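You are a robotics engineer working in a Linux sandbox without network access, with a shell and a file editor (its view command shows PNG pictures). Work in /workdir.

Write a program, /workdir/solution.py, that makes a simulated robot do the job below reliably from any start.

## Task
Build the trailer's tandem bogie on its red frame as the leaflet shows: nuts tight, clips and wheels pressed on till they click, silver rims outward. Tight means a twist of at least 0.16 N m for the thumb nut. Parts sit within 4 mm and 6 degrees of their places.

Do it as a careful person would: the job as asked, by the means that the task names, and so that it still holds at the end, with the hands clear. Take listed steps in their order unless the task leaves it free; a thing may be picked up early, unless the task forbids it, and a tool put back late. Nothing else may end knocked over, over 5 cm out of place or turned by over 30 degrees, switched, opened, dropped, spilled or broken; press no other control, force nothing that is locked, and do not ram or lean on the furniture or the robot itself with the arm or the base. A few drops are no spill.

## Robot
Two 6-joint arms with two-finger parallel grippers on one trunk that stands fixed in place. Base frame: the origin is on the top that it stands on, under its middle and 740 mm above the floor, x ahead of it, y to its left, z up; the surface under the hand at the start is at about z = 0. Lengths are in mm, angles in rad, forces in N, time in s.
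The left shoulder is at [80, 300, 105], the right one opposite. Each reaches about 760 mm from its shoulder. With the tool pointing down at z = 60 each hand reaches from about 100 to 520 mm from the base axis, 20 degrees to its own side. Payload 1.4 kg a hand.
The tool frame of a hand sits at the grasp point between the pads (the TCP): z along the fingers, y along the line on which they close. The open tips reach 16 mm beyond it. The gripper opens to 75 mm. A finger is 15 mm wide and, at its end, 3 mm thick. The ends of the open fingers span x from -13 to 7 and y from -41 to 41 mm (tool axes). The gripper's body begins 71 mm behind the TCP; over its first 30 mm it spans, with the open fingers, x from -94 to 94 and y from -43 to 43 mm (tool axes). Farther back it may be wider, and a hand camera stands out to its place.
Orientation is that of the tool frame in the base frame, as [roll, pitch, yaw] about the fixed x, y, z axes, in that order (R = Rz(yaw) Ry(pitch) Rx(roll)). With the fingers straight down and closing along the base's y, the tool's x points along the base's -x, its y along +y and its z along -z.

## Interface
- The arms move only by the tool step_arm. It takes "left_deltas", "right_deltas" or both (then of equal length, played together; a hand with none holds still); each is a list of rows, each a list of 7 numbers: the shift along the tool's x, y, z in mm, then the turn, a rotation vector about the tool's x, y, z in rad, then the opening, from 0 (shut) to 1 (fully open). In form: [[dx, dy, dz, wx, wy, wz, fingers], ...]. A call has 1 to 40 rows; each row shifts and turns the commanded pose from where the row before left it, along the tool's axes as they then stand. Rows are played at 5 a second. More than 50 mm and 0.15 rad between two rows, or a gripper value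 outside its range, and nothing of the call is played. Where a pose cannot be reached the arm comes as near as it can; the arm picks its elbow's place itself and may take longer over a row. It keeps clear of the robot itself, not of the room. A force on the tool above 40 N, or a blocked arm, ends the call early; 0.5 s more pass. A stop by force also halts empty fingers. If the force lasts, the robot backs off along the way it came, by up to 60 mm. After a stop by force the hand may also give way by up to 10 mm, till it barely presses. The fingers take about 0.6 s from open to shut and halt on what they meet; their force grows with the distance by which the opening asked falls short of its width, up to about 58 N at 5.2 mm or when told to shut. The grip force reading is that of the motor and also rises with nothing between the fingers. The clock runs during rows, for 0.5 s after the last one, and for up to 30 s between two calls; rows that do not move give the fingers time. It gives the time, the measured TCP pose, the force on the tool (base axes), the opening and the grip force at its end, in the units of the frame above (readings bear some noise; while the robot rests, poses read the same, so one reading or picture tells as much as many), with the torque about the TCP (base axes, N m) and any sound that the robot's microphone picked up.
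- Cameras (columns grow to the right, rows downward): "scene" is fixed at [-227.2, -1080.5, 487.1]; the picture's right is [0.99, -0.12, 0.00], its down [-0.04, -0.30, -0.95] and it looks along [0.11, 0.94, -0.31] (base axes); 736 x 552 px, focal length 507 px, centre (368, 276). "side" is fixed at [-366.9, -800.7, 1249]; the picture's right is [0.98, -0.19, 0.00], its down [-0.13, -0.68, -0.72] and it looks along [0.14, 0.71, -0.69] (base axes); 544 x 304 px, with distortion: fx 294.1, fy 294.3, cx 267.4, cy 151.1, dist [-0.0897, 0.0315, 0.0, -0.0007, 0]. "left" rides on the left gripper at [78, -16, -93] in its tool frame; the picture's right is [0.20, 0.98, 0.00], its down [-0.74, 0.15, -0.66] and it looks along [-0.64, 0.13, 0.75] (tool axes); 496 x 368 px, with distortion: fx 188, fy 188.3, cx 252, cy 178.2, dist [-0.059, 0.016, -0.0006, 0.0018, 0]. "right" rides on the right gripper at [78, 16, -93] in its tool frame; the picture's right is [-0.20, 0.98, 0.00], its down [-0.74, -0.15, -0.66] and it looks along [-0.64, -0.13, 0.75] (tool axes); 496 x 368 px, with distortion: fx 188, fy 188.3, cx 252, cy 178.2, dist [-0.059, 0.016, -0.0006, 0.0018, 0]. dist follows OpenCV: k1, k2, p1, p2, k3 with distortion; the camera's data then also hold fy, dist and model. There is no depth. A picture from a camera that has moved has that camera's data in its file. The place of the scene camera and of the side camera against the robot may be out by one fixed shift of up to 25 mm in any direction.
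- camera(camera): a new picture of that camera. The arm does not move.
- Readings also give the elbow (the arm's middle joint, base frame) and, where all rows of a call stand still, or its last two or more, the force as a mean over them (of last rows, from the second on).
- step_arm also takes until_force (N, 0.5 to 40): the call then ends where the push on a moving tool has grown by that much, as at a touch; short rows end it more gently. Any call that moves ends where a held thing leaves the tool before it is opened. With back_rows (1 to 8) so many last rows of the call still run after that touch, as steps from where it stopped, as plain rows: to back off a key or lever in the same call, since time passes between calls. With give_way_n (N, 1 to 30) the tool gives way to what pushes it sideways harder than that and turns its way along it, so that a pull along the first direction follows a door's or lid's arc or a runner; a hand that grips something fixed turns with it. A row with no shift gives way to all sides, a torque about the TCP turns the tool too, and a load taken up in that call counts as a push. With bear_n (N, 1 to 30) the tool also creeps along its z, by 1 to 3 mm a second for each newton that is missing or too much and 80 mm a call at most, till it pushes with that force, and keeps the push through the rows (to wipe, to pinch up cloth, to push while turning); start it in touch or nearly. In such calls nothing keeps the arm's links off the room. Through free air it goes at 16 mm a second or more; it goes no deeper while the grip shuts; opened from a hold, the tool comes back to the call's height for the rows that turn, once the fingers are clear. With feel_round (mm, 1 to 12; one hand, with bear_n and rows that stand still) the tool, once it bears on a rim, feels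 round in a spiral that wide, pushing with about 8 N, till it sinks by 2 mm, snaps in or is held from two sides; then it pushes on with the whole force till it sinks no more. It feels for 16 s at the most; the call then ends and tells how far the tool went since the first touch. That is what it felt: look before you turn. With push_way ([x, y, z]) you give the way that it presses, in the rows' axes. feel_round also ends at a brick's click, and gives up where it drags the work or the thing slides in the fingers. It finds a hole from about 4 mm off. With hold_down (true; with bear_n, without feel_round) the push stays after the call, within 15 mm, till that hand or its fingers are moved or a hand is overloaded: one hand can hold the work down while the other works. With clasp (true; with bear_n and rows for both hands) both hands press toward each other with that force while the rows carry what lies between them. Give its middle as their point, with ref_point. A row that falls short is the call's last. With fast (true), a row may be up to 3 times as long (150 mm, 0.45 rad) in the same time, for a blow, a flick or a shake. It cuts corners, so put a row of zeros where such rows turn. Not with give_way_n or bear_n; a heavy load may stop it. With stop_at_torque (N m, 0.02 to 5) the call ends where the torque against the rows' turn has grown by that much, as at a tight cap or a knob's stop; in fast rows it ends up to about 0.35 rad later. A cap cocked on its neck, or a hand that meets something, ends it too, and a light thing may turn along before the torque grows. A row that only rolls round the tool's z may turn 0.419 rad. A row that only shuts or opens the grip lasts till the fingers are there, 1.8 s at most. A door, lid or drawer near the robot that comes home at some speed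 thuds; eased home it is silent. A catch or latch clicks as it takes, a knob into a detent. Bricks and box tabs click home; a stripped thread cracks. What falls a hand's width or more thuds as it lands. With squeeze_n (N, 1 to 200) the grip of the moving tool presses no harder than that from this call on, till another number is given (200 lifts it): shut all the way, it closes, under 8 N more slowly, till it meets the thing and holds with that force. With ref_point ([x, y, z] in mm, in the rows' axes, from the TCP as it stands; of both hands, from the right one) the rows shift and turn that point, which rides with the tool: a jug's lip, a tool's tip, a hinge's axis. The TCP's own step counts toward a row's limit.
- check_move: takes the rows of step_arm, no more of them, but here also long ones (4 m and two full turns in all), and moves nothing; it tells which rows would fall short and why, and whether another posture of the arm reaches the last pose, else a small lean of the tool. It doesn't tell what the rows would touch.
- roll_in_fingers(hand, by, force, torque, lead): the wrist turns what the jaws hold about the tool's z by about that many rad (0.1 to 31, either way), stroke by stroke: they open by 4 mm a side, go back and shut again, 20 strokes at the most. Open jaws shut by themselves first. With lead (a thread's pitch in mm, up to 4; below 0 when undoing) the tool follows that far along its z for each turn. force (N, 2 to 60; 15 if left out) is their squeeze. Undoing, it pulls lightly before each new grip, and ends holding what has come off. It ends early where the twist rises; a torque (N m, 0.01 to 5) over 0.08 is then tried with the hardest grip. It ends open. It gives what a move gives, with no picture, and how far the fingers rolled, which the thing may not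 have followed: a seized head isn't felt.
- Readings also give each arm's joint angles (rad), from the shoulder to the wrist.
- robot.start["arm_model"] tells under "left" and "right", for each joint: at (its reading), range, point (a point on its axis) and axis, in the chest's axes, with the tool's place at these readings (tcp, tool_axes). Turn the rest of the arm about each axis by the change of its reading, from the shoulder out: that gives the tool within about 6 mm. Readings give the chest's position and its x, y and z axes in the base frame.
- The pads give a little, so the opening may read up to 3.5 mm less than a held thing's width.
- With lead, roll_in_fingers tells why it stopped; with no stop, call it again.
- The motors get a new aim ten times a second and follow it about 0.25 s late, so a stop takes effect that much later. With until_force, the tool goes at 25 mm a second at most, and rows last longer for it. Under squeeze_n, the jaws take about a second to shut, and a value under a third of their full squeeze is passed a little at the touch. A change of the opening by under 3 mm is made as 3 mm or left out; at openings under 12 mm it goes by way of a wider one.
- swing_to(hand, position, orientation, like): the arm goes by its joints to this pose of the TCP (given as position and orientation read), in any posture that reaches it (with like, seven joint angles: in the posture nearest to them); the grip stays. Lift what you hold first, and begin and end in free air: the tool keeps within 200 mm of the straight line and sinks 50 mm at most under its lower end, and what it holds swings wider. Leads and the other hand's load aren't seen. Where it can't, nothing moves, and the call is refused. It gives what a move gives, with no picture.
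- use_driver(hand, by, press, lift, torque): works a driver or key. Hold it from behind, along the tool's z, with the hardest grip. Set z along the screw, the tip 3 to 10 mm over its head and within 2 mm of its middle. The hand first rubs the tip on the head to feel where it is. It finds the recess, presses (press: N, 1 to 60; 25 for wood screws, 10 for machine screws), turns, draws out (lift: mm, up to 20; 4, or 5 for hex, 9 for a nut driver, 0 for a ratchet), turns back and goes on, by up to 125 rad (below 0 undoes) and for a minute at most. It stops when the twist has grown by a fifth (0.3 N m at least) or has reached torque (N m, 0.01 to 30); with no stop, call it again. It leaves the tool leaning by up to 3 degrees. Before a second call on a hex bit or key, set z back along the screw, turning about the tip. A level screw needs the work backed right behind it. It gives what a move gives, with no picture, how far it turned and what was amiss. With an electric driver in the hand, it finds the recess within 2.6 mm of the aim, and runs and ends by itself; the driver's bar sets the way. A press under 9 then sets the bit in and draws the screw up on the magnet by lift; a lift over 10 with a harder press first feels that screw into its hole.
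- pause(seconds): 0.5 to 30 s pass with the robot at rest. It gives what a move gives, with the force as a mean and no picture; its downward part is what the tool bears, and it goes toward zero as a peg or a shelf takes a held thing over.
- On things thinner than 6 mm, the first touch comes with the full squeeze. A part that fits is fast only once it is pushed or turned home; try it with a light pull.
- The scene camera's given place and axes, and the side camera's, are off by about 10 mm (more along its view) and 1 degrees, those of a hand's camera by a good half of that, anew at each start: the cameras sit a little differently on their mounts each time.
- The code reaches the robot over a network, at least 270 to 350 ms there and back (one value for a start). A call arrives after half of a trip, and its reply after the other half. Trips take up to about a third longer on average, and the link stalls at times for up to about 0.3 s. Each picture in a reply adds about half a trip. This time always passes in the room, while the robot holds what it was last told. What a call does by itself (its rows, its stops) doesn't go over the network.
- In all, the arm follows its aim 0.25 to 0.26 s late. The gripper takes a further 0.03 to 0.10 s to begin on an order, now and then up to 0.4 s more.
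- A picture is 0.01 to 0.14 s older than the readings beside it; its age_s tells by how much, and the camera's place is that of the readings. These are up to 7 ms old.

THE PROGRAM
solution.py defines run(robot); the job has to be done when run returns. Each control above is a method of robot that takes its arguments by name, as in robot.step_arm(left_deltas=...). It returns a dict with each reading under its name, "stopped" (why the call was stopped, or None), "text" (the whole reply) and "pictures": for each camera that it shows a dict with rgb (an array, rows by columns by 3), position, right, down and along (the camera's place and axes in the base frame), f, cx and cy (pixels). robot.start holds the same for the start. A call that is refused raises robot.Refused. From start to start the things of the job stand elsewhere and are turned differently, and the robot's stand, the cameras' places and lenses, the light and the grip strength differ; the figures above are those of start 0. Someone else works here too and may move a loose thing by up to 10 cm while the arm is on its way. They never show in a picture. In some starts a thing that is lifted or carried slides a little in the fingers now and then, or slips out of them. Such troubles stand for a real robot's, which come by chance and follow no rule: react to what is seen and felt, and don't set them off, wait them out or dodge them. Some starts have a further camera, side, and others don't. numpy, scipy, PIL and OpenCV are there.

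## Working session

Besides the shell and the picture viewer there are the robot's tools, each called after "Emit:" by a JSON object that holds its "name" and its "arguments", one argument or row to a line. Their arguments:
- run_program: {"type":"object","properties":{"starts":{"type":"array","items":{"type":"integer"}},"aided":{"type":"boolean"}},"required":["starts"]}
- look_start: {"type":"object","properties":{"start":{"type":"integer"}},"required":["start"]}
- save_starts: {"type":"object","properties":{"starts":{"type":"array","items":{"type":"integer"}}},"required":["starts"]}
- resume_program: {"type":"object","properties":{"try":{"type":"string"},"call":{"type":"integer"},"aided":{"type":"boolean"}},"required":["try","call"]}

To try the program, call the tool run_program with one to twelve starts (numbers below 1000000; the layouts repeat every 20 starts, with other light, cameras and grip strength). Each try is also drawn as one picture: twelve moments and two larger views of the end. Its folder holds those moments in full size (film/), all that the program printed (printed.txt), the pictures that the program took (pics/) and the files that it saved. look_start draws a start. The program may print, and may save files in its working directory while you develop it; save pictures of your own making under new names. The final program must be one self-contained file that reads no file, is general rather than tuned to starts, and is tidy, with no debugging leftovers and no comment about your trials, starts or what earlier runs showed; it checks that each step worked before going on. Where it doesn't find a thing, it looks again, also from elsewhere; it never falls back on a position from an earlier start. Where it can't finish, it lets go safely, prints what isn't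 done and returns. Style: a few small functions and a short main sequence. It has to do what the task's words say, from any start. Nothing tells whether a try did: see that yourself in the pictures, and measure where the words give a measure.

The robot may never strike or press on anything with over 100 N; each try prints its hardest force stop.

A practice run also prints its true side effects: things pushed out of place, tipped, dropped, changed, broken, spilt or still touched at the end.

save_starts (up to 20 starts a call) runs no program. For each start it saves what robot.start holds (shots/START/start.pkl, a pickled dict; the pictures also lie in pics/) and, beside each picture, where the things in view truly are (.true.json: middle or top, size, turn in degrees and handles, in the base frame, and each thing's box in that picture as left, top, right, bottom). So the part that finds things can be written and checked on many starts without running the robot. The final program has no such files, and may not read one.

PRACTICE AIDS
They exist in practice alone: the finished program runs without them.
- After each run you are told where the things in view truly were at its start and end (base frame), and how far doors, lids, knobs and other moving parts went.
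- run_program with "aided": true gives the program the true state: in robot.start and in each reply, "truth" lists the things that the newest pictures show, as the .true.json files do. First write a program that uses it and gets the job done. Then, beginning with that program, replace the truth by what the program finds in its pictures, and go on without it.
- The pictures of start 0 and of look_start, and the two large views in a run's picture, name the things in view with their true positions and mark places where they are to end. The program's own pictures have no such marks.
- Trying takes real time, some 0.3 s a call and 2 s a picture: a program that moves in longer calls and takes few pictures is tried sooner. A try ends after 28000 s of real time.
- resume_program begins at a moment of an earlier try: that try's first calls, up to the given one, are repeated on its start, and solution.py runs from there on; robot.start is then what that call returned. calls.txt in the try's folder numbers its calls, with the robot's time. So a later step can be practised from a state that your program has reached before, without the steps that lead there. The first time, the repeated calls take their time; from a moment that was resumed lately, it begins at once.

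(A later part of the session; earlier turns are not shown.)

View /workdir/dev/v.png

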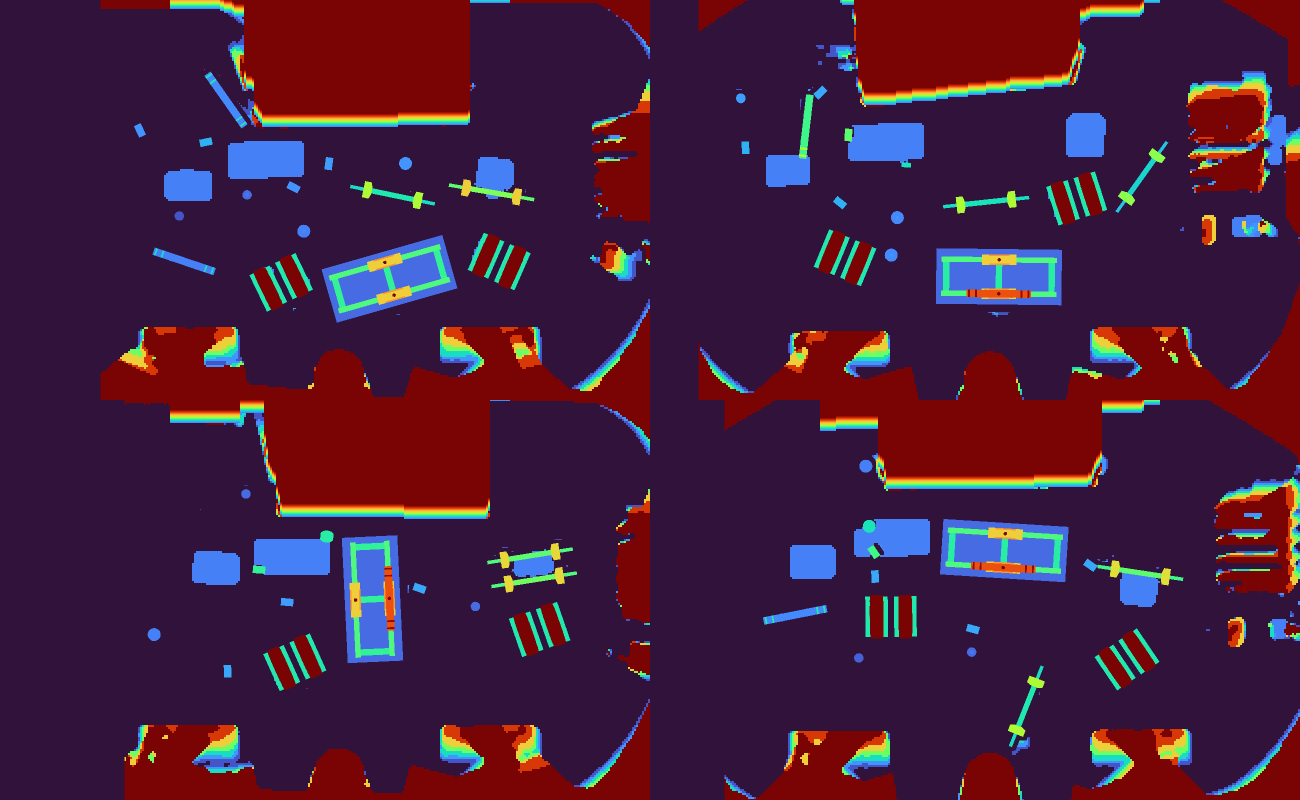

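```bash
cd /workdir/dev && for s in 0 8 12 11 17; do echo "== $s"; grep "led in clip\|\] press\|SEATED clip\|TROUBLE the clip" ../runs/034_start$s/log.txt | sed 's/  */ /g; s/\[ /[/g; s/(.* z \[/z[/' | awk '/\] press /{printf " %s:%s", $3, $6; next} {print ""; printf "%s", $0}' | cut -c1-150; done | head -n 130
```

```text
== 0

[676] led in clip 2 0 1.1 [-0.4 0.9 1.1] [-2.7, 3.2, -0.8] z[-0.01, -0.03, -1.0]) 22:1.6] 28:2.4]
[693] pressed [-0.5 0.3 1.2] snap
[695] SEATED clip 2 0.77 [-0.2 0.2 0.2] [0.1 0.2 -0.1]
[721] led in clip 3 0 -1.3 [0.3 -1.1 -1.3] [0.8, -1.7, 2.1] z[0.01, 0.14, -0.99]) 22:1.6]
[741] pressed [-0. 0.5 1.3] snap
[743] SEATED clip 3 0.82 [0.6 -0.4 -0.1] [0.5 -0.2 -0.2]
[773] led in clip 1 0 1.3 [-0.3 -0.5 1.3] [-2.3, 3.0, -1.2] z[-0.03, -0.36, -0.93]) 22:2.2] 28:2.7]
[789] pressed [-0.4 0.7 1.4] snap
[791] SEATED clip 1 0.84 [0.5 0.3 0.2] [-0.3 -0.2 -0.1]
[829] led in clip 0 0 0.9 [0.2 0.2 0.9] [-0.9, 0.8, 2.3] z[-0.05, -0.66, -0.75]) 22:0.9]
[850] pressed [-0.9 0.4 0.6] snap
[852] SEATED clip 0 0.87 [-0.1 0.1 0.1] [-0.4 -0.5 0.2]
== 8

[738] led in clip 2 0 0.1 [0.5 0.3 0.1] [1.7, -1.3, 2.7] z[0.35, -0.02, -0.94]) 22:1.9]
[753] pressed [0.7 -0.1 1.6] snap
[755] SEATED clip 2 0.82 [0.3 0.2 -0.3] [0.2 -0. 0.1]
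[785] led in clip 3 0 0.7 [-0.1 -0.1 0.7] [2.9, 0.8, 3.9] z[0.16, -0.01, -0.99]) 22:1.7] 28:2.3]
[805] pressed [0.1 0.5 1.6] snap
[807] SEATED clip 3 0.85 [0.3 0.3 -0.2] [-0.7 -0. 0.7]
[840] led in clip 1 0 0.6 [-1.4 1. 0.6] [-3.3, -0.7, 2.1] z[0.3, -0.02, -0.95]) 22:2.2] 28:3.1] 33:3. 37:2.8]
[862] pressed [-2.2 -0.6 0.2] snap
[864] SEATED clip 1 0.84 [-0.2 0.8 -0.4] [0.2 -0.2 0.4]
[899] led in clip 0 0 0.5 [0.2 0.1 0.5] [-1.3, 1.5, 4.4] z[0.55, -0.03, -0.84]) 22:1.7] 28:3.1]
[920] pressed [1. -0.3 1.4] snap
[922] SEATED clip 0 0.78 [0.3 0.1 0.1] [-0.4 0. -0. ]
== 12

[677] led in clip 3 0 0.3 [0.5 -0.4 0.3] [2.5, -2.9, 1.8] z[0.01, -0.2, -0.98]) 22:2.8] 28:2.9] 33:3.2]
[698] pressed [0.1 -0.1 3.6] snap
[700] SEATED clip 3 0.84 [0.1 0.2 -0.8] [0.9 -0.1 -0.1]
[760] led in clip 0 0 0.9 [0.1 -0.4 0.9] [2.0, -0.2, 3.6] z[-0.01, 0.31, -0.95]) 22:3.3] 28:4.1]
[778] pressed [0.9 -0.3 2.5] snap
[780] SEATED clip 0 0.83 [0.5 -0.3 -0.5] [-0.5 -0.4 0.3]
[823] led in clip 1 0 1.8 [0.6 -0.1 1.8] [2.2, -0.1, 6.0] z[-0.0, 0.06, -1.0]) 22:2.4] 28:3.1]
[844] pressed [0.1 -0.2 2.1] snap
[846] SEATED clip 1 0.8 [0.9 0.1 -0.6] [-0.6 -0.5 0.6]
[908] led in clip 2 0 2.1 [-0.3 0.4 -1.8] [3.6, 2.4, 0.3] z[-0.01, 0.38, -0.92]) 22:3.3] 28:3.8] 33:3.6] 37:3.5]
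[930] pressed [0.4 0.7 2.8] 
[930] TROUBLE the clip isn't fast
[934] SEATED clip 2 0.81 [-0.2 0.5 -0.1] [-0.1 0.3 -0.4] 22:2.2] 28:2.7] 33:2.5]
[951] pressed [-0.5 -0.6 1. ] snap
[953] SEATED clip 2 0.82 [0. 0.1 -0.6] [-0.2 0.4 -0.4]
== 11

[1028] led in clip 3 0 2.0 [-0.5 0.2 2. ] [-1.4, 0.1, 6.7] z[0.55, 0.01, -0.84]) 22:3.1] 28:3. 33:3.1] 37:3.
[1046] pressed [0.2 0. 2.2] 
[1046] TROUBLE the clip isn't fast
[1050] SEATED clip 3 0.69 [0.8 0.4 0.8] [-0.6 -0.3 0.9] 22:2.8] 28:2.7] 33:2.9]
[1068] pressed [-4.3 1. 1.8] snap
[1070] SEATED clip 3 0.77 [-0.2 0.1 0.2] [-0.5 -0.9 0.7]
[1099] led in clip 1 0 1.6 [-1. 0.5 1.6] [0.4, -0.9, 10.0] z[0.36, 0.01, -0.93]) 22:4.
[1118] pressed [0.1 0.2 3.8] snap
[1120] SEATED clip 1 0.81 [-0.4 0.4 0.4] [0.8 -0.6 0.3]
[1187] led in clip 2 0 10.5 [0.1 0.1 10.5] [-3.4, -2.6, -1.3] z[0.3, 0.01, -0.96])
[1203] led in clip 2 2.2 20.7 [-0.9 0.1 20.7] [-2.0, -1.5, -0.5] z[0.3, 0.01, -0.96])
[1216] led in clip 2 -2.2 14.1 [-1.2 -0.5 14.1] [-3.1, -2.3, -1.7] z[0.3, 0.01, -0.96])
[1235] led in clip 2 0 24.4 [0.2 1.3 24.4] [-0.6, -0.8, -0.3] z[0.29, 0.0, -0.96])
[1248] led in clip 2 4.4 21.2 [-0.4 -2.1 21.2] [-4.8, -2.6, -1.2] z[0.29, 0.0, -0.96])
[1259] led in clip 2 -4.4 15.9 [-0.2 -1. 15.9] [-3.0, -2.5, -2.4] z[0.29, 0.0, -0.96])
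[1271] led in clip 2 2j 25.5 [0.8 0.2 25.5] [-7.4, -3.8, -3.6] z[0.29, 0.0, -0.96])
[1283] led in clip 2 z[0.29, 0.0, -0.96])
[1305] led in clip 2 0 18.7 [0.1 -1.3 18.7] [-7.0, -4.8, -2.9] z[0.28, 0.01, -0.96])
[1314] led in clip 2 z[0.28, 0.01, -0.96])
[1327] led in clip 2 z[0.28, 0.01, -0.96])
[1350] led in clip 2 z[0.28, 0.01, -0.96]) 22:2.1] 28:2.3] 33:1.8] 37:2.1]
[1386] pressed [1.2 0.6 0.9] 
[1386] TROUBLE the clip isn't fast
[1390] SEATED clip 2 0.56 [-0.7 -0.4 -0.3] [0.3 0.1 0.2] 22:1. 28:1.1] 33:1. 37:0.7]
[1410] pressed [-0.8 0.6 0.5] 
[1410] TROUBLE the clip isn't fast
== 17

[708] led in clip 0 0 0.9 [-0.9 -0.6 -0.1] [-1.0, -0.5, 0.1] z[-0.0, 0.1, -0.99]) 22:3.4]
[728] pressed [0.4 0.5 2.5] snap
[730] SEATED clip 0 0.86 [0.1 -0. -0. ] [-0.2 -0.4 0.3]
[770] led in clip 2 0 4.1 [0.4 -0.3 0.2] [0.2, -0.1, -0.5] z[0.02, -0.42, -0.91]) 22:1.7] 28:3.4] 33:2.7] 37:0.7]
[792] pressed [-2.8 -2. -1.1] 
[792] TROUBLE the clip isn't fast
[796] SEATED clip 2 0.55 [0.5 0.4 -0.7] [-0.3 -0.4 -0.1] 22:-0.1] 28:-0.5] 33:-0.4] 37:-1.
[814] pressed [-1.5 -0.2 -1.1] 
[814] TROUBLE the clip isn't fast
[818] SEATED clip 2 0.56 [0.6 0.8 -0.6] [-0.4 0.2 -0.1] 22:0.6] 28:-0.3] 33:-0.1] 37:-0.5]
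[835] pressed [-0.3 0.4 -0.6] 
[835] TROUBLE the clip isn't fast
[839] SEATED clip 2 0.57 [0.3 0.8 -0.6] [-0.4 0.2 0.1]
[881] led in clip 3 0 1.7 [-0.7 -0.6 0.7] [2.8, -1.3, 4.2] z[0.0, -0.32, -0.95]) 22:1.8] 28:2. 33:1.7] 37:1.7]
[904] pressed [-0.7 -1.2 1.8] 
[904] TROUBLE the clip isn't fast
[907] SEATED clip 3 0.44 [0.2 -0.7 -0.3] [0. 0.2 0.2] 22:1.5] 28:2.5] 33:1.8] 37:1.8]
[923] pressed [-1.2 -2.8 1.8] 
[923] TROUBLE the clip isn't fast
[927] SEATED clip 3 0.42 [0.2 -0.3 -0.3] [-0. 0.2 -0. ] 22:1.7] 28:1.7] 33:1.7] 37:1.9]
[947] pressed [0.1 -2.5 1.9] 
[947] TROUBLE the clip isn't fast
[950] SEATED clip 3 0.42 [0.1 -0.2 -0.3] [0. 0.7 0.2]
[989] led in clip 1 0 2.0 [-0.9 0.5 2. ] [-4.4, 5.7, -1.2] z[0.01, -0.29, -0.96]) 22:0.9]
[1011] pressed [-2.2 -1.3 0.8] snap
[1013] SEATED clip 1 0.78 [0.2 0.2 -0.2] [-0.4 -0.2 0.4]
```

```bash
cd /workdir; ls; ls dev dev/src src 2>/dev/null | head -120; wc -l dev/src/* src/* 2>/dev/null
```

```text
dev
pics
runs
shots
solution.py
src
src_033
start0
dev:
V24.pkl
X0.pkl
__pycache__
base.py
bench_033_start0.pkl
bench_033_start1.pkl
bench_033_start13.pkl
bench_033_start16.pkl
bench_033_start3.pkl
bench_033_start4.pkl
bench_033_start6.pkl
bench_033_start7.pkl
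bench_s0.pkl
bench_s11.pkl
bench_s14.pkl
bench_s15.pkl
bench_s18.pkl
bench_s2.pkl
bench_s5.pkl
bench_s6.pkl
bench_s8.pkl
build.py
cal0.pkl
cal11.pkl
cal14.pkl
cal15.pkl
cal18.pkl
cal2.pkl
cal5.pkl
cal6.pkl
cal8.pkl
calfit.py
cam.py
config.json
crop.py
debug.py
det.py
e1.py
e2.py
e3.py
e4.py
e5.py
ed.py
fin.pkl
fits.pkl
fr.py
fr0.pkl
fr2.py
geo.py
h0.pkl
h1.pkl
held.py
hx.py
insp.py
iw.py
kin.py
lab.py
lay.png
lay2.py
layouts.py
lg.sh
loaderr.py
mk.py
mkheld.py
o0.txt
o1.txt
parts0.pkl
parts11.pkl
parts14.pkl
parts15.pkl
parts18.pkl
parts2.pkl
parts5.pkl
parts6.pkl
parts8.pkl
plan.py
runlab.py
self.pkl
selfc.py
show.py
sites.py
sol.py
st.py
t.py
t2.py
undefined.py
v.png
v2.png
vis.py
wh.pkl
wh.py
wp.py
xarm.py
xlib.py

src:
a_geometry.py
b_shapes.py
c_vision.py
d_calibration.py
e_finding.py
f_heights.py
g_motion.py
h_bench.py
i_planning.py
j_steps.py
  147 src/a_geometry.py
  218 src/b_shapes.py
  210 src/c_vision.py
  105 src/d_calibration.py
  157 src/e_finding.py
   77 src/f_heights.py
  166 src/g_motion.py
  107 src/h_bench.py
  245 src/i_planning.py
  435 src/j_steps.py
 1867 total
```

```bash
cd /workdir/src; cat a_geometry.py b_shapes.py
```

```text
"""Builds the trailer's tandem bogie: springs, washers, thumb nuts, axles, clips, wheels.

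Both hand cameras survey the table and calibrate the arms on the red frame. Every part is
found by fitting its shape to pictures, gripped in a way that both its pick and its seat allow
(by way of a free spot on the table if need be), put on, and checked in a picture.
Lengths are in mm, angles in rad; a pose is a 4 x 4 matrix, and most functions take stacks.
"""
import itertools
from collections import namedtuple
from contextlib import contextmanager, suppress
from copy import copy
from functools import cache

import cv2
import numpy as np
from scipy.ndimage import gaussian_filter1d
from scipy.optimize import least_squares, linear_sum_assignment
from scipy.spatial import ConvexHull
from scipy.spatial.transform import Rotation

RNG = np.random.default_rng(0)
DEG = np.pi / 180
X, Y, Z = np.eye(3)


# ---------------------------------------------------------------- poses and kinematics

def shift(p):
    p = np.asarray(p, float)
    T = np.zeros(p.shape[:-1] + (4, 4)) + np.eye(4)
    T[..., :3, 3] = p
    return T


def twist(x):
    """The pose of a shift and a rotation vector, given as six numbers."""
    x = np.asarray(x, float)
    T = shift(x[..., :3])
    T[..., :3, :3] = Rotation.from_rotvec(x[..., 3:].reshape(-1, 3)).as_matrix().reshape(x.shape[:-1] + (3, 3))
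    return T


def untwist(T):
    w = Rotation.from_matrix(T[..., :3, :3].reshape(-1, 3, 3)).as_rotvec()
    return np.concatenate([T[..., :3, 3], w.reshape(T.shape[:-2] + (3,))], -1)


def turn(axis, angle):
    """The turn about X, Y or Z."""
    k = int(np.argmax(axis))
    i, j = (k + 1) % 3, (k + 2) % 3
    T = np.zeros(np.shape(angle) + (4, 4)) + np.eye(4)
    T[..., i, i] = T[..., j, j] = np.cos(angle)
    T[..., j, i] = np.sin(angle)
    T[..., i, j] = -T[..., j, i]
    return T


def inv(T):
    out = np.zeros(T.shape) + np.eye(4)
    out[..., :3, :3] = T[..., :3, :3].swapaxes(-1, -2)
    out[..., :3, 3:] = -out[..., :3, :3] @ T[..., :3, 3:]
    return out


def apply(T, points):
    return np.asarray(points, T.dtype) @ T[..., :3, :3].swapaxes(-1, -2) + T[..., None, :3, 3]


def place(T):
    return T[..., :3, 3]


def lying(x, y, yaw, z=0):
    return shift(np.stack(np.broadcast_arrays(x, y, z), -1)) @ turn(Z, yaw)


def heading(v):
    return np.arctan2(v[1], v[0])


def nudge(T, x):
    """A pose shifted, and turned about its own origin, by six numbers in the outer frame's axes."""
    return shift(place(T)) @ twist(x) @ shift(-place(T)) @ T


def difference(A, B):
    """The nudge that takes the pose B to A."""
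    return np.concatenate([place(A) - place(B), untwist(A @ inv(B))[..., 3:]], -1)


def doubts(shifts, degrees):
    """The sizes of a nudge's six numbers."""
    return np.r_[np.broadcast_to(shifts, 3), np.broadcast_to(degrees, 3) * DEG]


def length(v):
    return np.linalg.norm(v, axis=-1)


def unit(v):
    return v / (length(v)[..., None] + 1e-12)


def to_segment(points, a, b):
    along = (((points - a) * (b - a)).sum(-1) / ((b - a) ** 2).sum(-1)).clip(0, 1)
    return length(points - a - along[..., None] * (b - a))


JOINT_AXES = Z, Y, Y, Y, X, Z
LINKS = shift([[0, 0, 0], [20, 0, 0], [0, 0, 264], [-60, 0, 245], [0, 0, 74], [0, 0, 0]])
TOOL = shift([44, 0, 166.3])
LOWER = np.array([-2.5, -1.536, .4, -1.536, -1.536, -2.059])
UPPER = np.array([2.5, 2.059, 3.054, 1.536, 1.536, 2.059])


def chain(q):
    """The poses of the six joints and of the tool, from the shoulder."""
    poses = [np.eye(4)]
    for k, axis in enumerate(JOINT_AXES):
        poses.append(poses[-1] @ LINKS[k] @ turn(axis, q[..., k]))
    return poses[1:] + [poses[-1] @ TOOL]


def forward(q):
    return chain(q)[-1]


def inverse(T):
    """The joint angles for a tool pose given from the shoulder; beyond their limits where it is out of reach."""
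    wrist = place(T @ inv(TOOL))
    pan = np.arctan2(wrist[..., 1], wrist[..., 0])
    M = turn(Z, -pan) @ T
    roll, pitch = -np.arcsin(np.clip(M[..., 1, 2], -1, 1)), np.arctan2(M[..., 0, 2], M[..., 2, 2]) % (2 * np.pi)
    M = turn(X, -roll) @ turn(Y, -pitch) @ M
    out, up = length(wrist[..., :2]) - 20 - 74 * np.sin(pitch), wrist[..., 2] - 74 * np.cos(pitch)
    upper, fore = 264, np.hypot(60, 245)
    cosine = (out ** 2 + up ** 2 - upper ** 2 - fore ** 2) / (2 * upper * fore)
    bend = np.arccos(np.clip(cosine, -1, 1))
    lift = np.arctan2(out, up) - np.arctan2(fore * np.sin(bend), upper + fore * np.cos(bend))
    elbow = bend + np.arctan2(60, 245)
    return np.stack([pan, lift, elbow, pitch - lift - elbow, roll, np.arctan2(M[..., 1, 0], M[..., 0, 0])], -1)


def leeway(q):
    """How far the joints are from their nearest limit; negative where out of reach."""
    return np.minimum(q - LOWER, UPPER - q).min(-1)
# ---------------------------------------------------------------- shapes

RED, DARK, GREY, LIGHT, BRASS, ORANGE, ANY, GROOVE = range(8)


def box(*values):
    """Every combination of the values, one to a row: from three pairs, the corners of a box."""
    return np.array(list(itertools.product(*values)), float)


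def lathe(*rings, sides=32):
    """The corners of a round body about z, from its (radius, z) rings."""
    a = np.arange(sides) * 2 * np.pi / sides
    return np.concatenate([np.c_[r * np.cos(a), r * np.sin(a), 0 * a + z] for r, z in rings])


class Shape:
    """A body of convex (corners, paint) solids, with points along its edges and on its faces."""

    def __init__(self, *solids):
        self.members = [(self, np.eye(4))]
        self.hulls = [ConvexHull(corners) for corners, _ in solids]
        self.paints = np.array([paint for _, paint in solids])
        planes = [np.unique(hull.equations.round(5), axis=0) for hull in self.hulls]
        self.planes = np.array([np.resize(p, (max(map(len, planes)), 4)) for p in planes], np.float32)
        self.corners = np.concatenate([hull.points for hull in self.hulls])
        self.radius = length(self.corners).max()
        self.grain = np.sqrt(sum(hull.area for hull in self.hulls) / 500)
        self.edges = self.edge_points(np.clip(self.radius / 25, 1.5, 3))

    def outside(self, points, owner):
        """Which points of the owners' surfaces are neither buried in another solid nor a mere seam."""
        gap = (self.planes[..., :3] @ points.T.astype(np.float32) + self.planes[..., 3:]).max(1)
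        gap[owner, np.arange(len(owner))] = 1
        return (gap > np.where(self.paints[:, None] == self.paints[owner], .02, -.02)).all(0)

    def edge_points(self, step):
        """Rows of: point, direction times length, the normals of the two faces, paint."""
        rows = []
        for k, hull in enumerate(self.hulls):
            for f, j in np.argwhere(hull.neighbors > np.arange(len(hull.neighbors))[:, None]):
                first, second = hull.equations[[f, hull.neighbors[f, j]], :3]
                if first @ second < .9999:
                    a, b = hull.points[np.delete(hull.simplices[f], j)]
                    n = max(1, round(length(b - a) / step))
                    rows += [[*(a + (b - a) * (i + .5) / n), *(b - a) / n, *first, *second, k] for i in range(n)]
        rows = np.array(rows)
        rows = rows[self.outside(rows[:, :3], rows[:, 12].astype(int))]
        rows[:, 12] = self.paints[rows[:, 12].astype(int)]
        return rows

    @cache
    def skin(self, count=9000):
        """Points spread over the faces, and their paints."""
        triangles = np.concatenate([hull.points[hull.simplices] for hull in self.hulls])
        owner = np.repeat(np.arange(len(self.hulls)), [len(hull.simplices) for hull in self.hulls])
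        area = np.cumsum(length(np.cross(triangles[:, 1] - triangles[:, 0], triangles[:, 2] - triangles[:, 0])))
        k = np.arange(count) + .5
        which = np.searchsorted(area, k / count * area[-1])
        a, b = np.sqrt(k * .7548777 % 1), k * .5698403 % 1
        points = (np.c_[1 - a, a * (1 - b), a * b][..., None] * triangles[which]).sum(1)
        keep = self.outside(points, owner[which])
        return points[keep], self.paints[owner[which][keep]]

    def depth(self, points):
        """How deep points lie within the body; negative outside."""
        gaps = self.planes[..., :3] @ points.reshape(-1, 3).T.astype(np.float32) + self.planes[..., 3:]
        return -gaps.max(1).min(0).reshape(points.shape[:-1])

    def hides(self, eye, points, slack=.15):
        """Which points the body hides from the eye."""
        hidden = to_segment(np.zeros(3), eye, points) < self.radius + 3
        points = points[hidden]
        gap = self.planes[..., :3] @ points.T.astype(np.float32) + self.planes[..., 3:] + np.float32(slack)
        slope = self.planes[..., :3] @ (eye - points).T.astype(np.float32)
        entering = slope < -1e-4
        t = -gap / np.where(entering, slope, np.maximum(slope, 1e-4))
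        hidden[hidden] = (np.where(entering, t, 0).max(1).clip(0) < np.where(entering, 1, t).min(1)).any(0)
        return hidden


class Assembly:
    """Shapes at fixed poses to one another, to be fitted as one."""

    def __init__(self, members):
        self.members = members
        self.edges = np.concatenate([shape.edges for shape, _ in members])
        poses = np.concatenate([np.broadcast_to(T, (len(shape.edges), 4, 4)) for shape, T in members])
        self.edges[:, :12] = (self.edges[:, :12].reshape(-1, 4, 3) @ poses[:, :3, :3].swapaxes(1, 2)).reshape(-1, 12)
        self.edges[:, :3] += place(poses)

    def hides(self, eye, points, slack):
        return np.any([shape.hides(apply(inv(T), [eye])[0], apply(inv(T), points), slack) for shape, T in self.members], 0)


def frame_shape():
    solids = [(box((-55, 55), (-125, 125), (0, 8)), GREY)]
    solids += [(box((-34, 34), (y - 5.9, y + 5.9), (8, 23.5)), RED) for y in (-105.5, 0, 105.5)]
    for x in (-34, 34):
        solids += [(box((x - 4.9, x + 4.9), (-115, 115), (8, 25.8)), RED),
                   (np.r_[box((x - 10, x + 10), (-34, 34), [25.8]), box((x - 10, x + 10), (-20, 20), [40])], RED),
                   (lathe((3, 40), (3, 69.2), sides=16) + x * X, ANY)]
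        solids += [(box((x + 8 * s, x + 10 * s), (-20, 20), (40, 46.2)), RED) for s in (-1, 1)]
    return Shape(*solids)


def spring_shape():
    leaves = (27.5, -11, -7), (37, -7, -4), (48, -4, -1), (64, -1, 1)
    solids = [(box((-7, 7), (-y, y), z), DARK) for y, *z in leaves] + [(lathe((3.6, .9), (3.6, 1.05), sides=16), DARK)]
    for s in (-1, 1):
        solids.append((box((-7.3, 7.3), (24 * s, 27.5 * s), (-11, 1.3)), LIGHT))
        solids += [(np.r_[box((-7, 7), (5.75 * e, 8.25 * e), (1, 9)), box((-7, 7), (7.2 * e, 8.25 * e), [11.4])]
                    + 52.4 * s * Y, LIGHT) for e in (-1, 1)]
    return Shape(*solids)


def ring_shape(radius, half, hole, side, face):
    solids = [(lathe((radius, .05 - half), (radius, half - .05)), side)]
    for s in (-1, 1):
        solids += [(lathe((radius, s * (half - .1)), (radius, s * half)), face),
                   (lathe((hole, s * (half - .1)), (hole, s * (half + .3)), sides=16), DARK)]
    return Shape(*solids)


def axle_shape():
    solids = [(box((-4.8, 4.8), (-4.8, 4.8), (-43, 43)), DARK)]
    for s in (-1, 1):
        solids += [(lathe((7, 43 * s), (16, 46 * s), (16, 59 * s)), LIGHT),
                   (lathe((3, 59 * s), (3, 86 * s), sides=12), GREY)]
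    return Shape(*solids)


def clip_shape():
    legs = [(box((-7, 7), (9 * s, 12 * s), (-7.5, 4.5)), ORANGE) for s in (-1, 1)]
    return Shape((box((-7, 7), (-12, 12), (4.5, 7.5)), ORANGE), *legs)


def wheel_shape(*offsets):
    solids = [(lathe((32, -13), (40.6, -12.3), (43, -10), (43, 10), (40.6, 12.3), (32, 13), sides=40), DARK)]
    for s in (-1, 1):
        solids += [(lathe((21, 12 * s), (21, 13.3 * s)), ANY), (lathe((4, 12 * s), (4, 13.6 * s), sides=16), DARK)]
    shape = Shape(*[(corners + z * Z, paint) for z in offsets for corners, paint in solids])
    grooves = lathe(*[(43, z + 5.1 * k) for z in offsets for k in (-1.5, -.5, .5, 1.5)], sides=135)
    out = grooves * [1, 1, 0] / 43
    shape.edges = np.r_[shape.edges, np.c_[grooves, 2 * np.cross(Z, out), out, out, np.full(len(out), GROOVE)]]
    return shape


FINGER_RINGS = (16, 7, -4.4, 0, 2.8), (-11, 7.1, -28.5, .8, 7.5), (-56, 7, -68, 3.75, 26.5)
FINGER = np.array([box(x, (inner, outer), [z]) for z, *x, inner, outer in FINGER_RINGS])
FINGER_POINTS = np.concatenate([box((-1, 2, 4.5), (0, 2.8), [16]),
                                *np.linspace(FINGER[0], FINGER[1], 7), *np.linspace(FINGER[1], FINGER[2], 5)[1:]])
BODY_POINTS = np.concatenate([box(np.linspace(-94, 94, 9), np.linspace(-43, 43, 5), [-71]),
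                              box((-94, 100), (-40, -20, 0, 20, 40), [-115]),
                              lathe((40, -166), (40, -240), sides=8) - 44 * X])
PAD, TIP = np.array([1, 0, 12]), np.array([7, 0, 16])
WIDEST = 75


def finger_points(opening):
    """Points on both fingers in the tool frame, for each opening."""
    one = FINGER_POINTS + np.multiply.outer(opening, Y / 2)[..., None, :]
    return np.concatenate([one, one * [1, -1, 1]], -2)


@cache
def hand_shape(opening):
    """The fingers in the tool frame, with the edges that stand free of the gripper's body."""
    shape = Shape(*[((np.concatenate(FINGER[k:k + 2]) + opening / 2 * Y) * [1, s, 1], DARK) for k in (0, 1) for s in (-1, 1)])
    shape.edges = shape.edges[shape.edges[:, 2] > -42]
    return shape


class Kind:
    """One sort of part, about its own middle.

    A grip is (point between the pads, closing axis, width); the hand may come from any side of that axis,
    and the first grip is the one to mount it with. A part comes to its seat from "entry" mm away. "play" is how
    far the hand may stay above its planned height in picking, and how far the part may stop short of its seat."""

    def __init__(self, name, shape, paint, grips, seats, rests, flips, turns, entry, play):
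        self.name, self.shape, self.paint, self.entry, self.play = name, shape, paint, entry, play
        self.seats, self.rests, self.round = np.array(seats), np.array(rests), turns > 2
        self.symmetries = np.concatenate([turn(Z, np.arange(turns) * 2 * np.pi / turns) @ F for F in (SAME, *flips)])
        self.across = grips[0][1]
        self.widths = np.array([width for *_, width in grips for _ in (1, -1)], float)
        around = turn(Y, np.arange(APPROACHES) * 2 * np.pi / APPROACHES) @ shift(-PAD)
        self.grips = np.array([shift(point) @ ONTO[np.argmax(axis)] @ side @ around
                               for point, axis, _ in grips for side in (SAME, turn(Z, np.pi))])
        fingers = apply(self.grips, finger_points(self.widths + 2)[:, None])
        self.usable = (shape.depth(fingers) < 0).all(-1)


SAME, FLIP, ON_X, ON_Y = np.eye(4), turn(X, np.pi), turn(Y, -np.pi / 2), turn(X, np.pi / 2)
ONTO = turn(Z, np.pi / 2), SAME, ON_Y
APPROACHES = 36
RAILS, AXLES, AXLE_HEIGHT = (-34, 34), (-52.4, 52.4), 57

FRAME = frame_shape()
SPRING = Kind("leaf spring", spring_shape(), DARK, [((0, 0, -3), X, 14)] + [((0, y, 9.2), Y, 16.5) for y in AXLES],
              [shift([x, 0, 51]) for x in RAILS], (SAME, ON_X, FLIP), [], 2, 38, (3, 9.5))
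WASHER = Kind("washer", ring_shape(9, 4, 3.5, ANY, LIGHT), LIGHT, [((0, 0, 0), Y, 18)],
              [shift([x, 0, 56]) for x in RAILS], (SAME, ON_Y), [FLIP], 24, 27, (4, 6))
NUT = Kind("thumb nut", ring_shape(12.5, 5.4, 3.3, BRASS, BRASS), BRASS, [((0, 0, 0), Y, 25)],
           [shift([x, 0, 65.5]) for x in RAILS], (SAME, ON_Y), [FLIP], 24, 18, (4, 6.8))
AXLE = Kind("axle", axle_shape(), DARK, [((0, 0, 0), X, 10)],
            [shift([0, y, AXLE_HEIGHT]) @ turn(Z, np.pi / 2) @ ON_Y for y in AXLES], [ON_Y], [FLIP], 4, 21, (4, 4))
CLIP = Kind("clip", clip_shape(), ORANGE, [((0, 0, 1), Y, 24), ((0, 0, 1), X, 14)],
            [shift([x, y, 60]) for x in RAILS for y in AXLES], (SAME, ON_X, ON_Y, FLIP), [], 2, 19, (4, 6))
WHEEL = Kind("wheel", wheel_shape(0), DARK, [((0, 25, 0), Z, 26)],
             [shift([72 * s, y, AXLE_HEIGHT]) @ turn(Z, s * np.pi / 2) @ ON_Y for s in (-1, 1) for y in AXLES],
             (ON_Y, SAME), [], 18, 34, (4, 8))
SPRING.usable[2:] &= SPRING.grips[2:, :, 2, 2] < .3
WHEEL.usable &= WHEEL.grips[..., 1, 2] < -.8
KINDS = SPRING, WASHER, NUT, AXLE, CLIP, WHEEL
CRADLE, CRADLED = Shape((box((-22, 22), (-40, 40), (0, 22)), ANY)), (-28.7, 28.7)
PAIR = copy(WHEEL)
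PAIR.shape, PAIR.rests = wheel_shape(*CRADLED), WHEEL.rests[:1]
```

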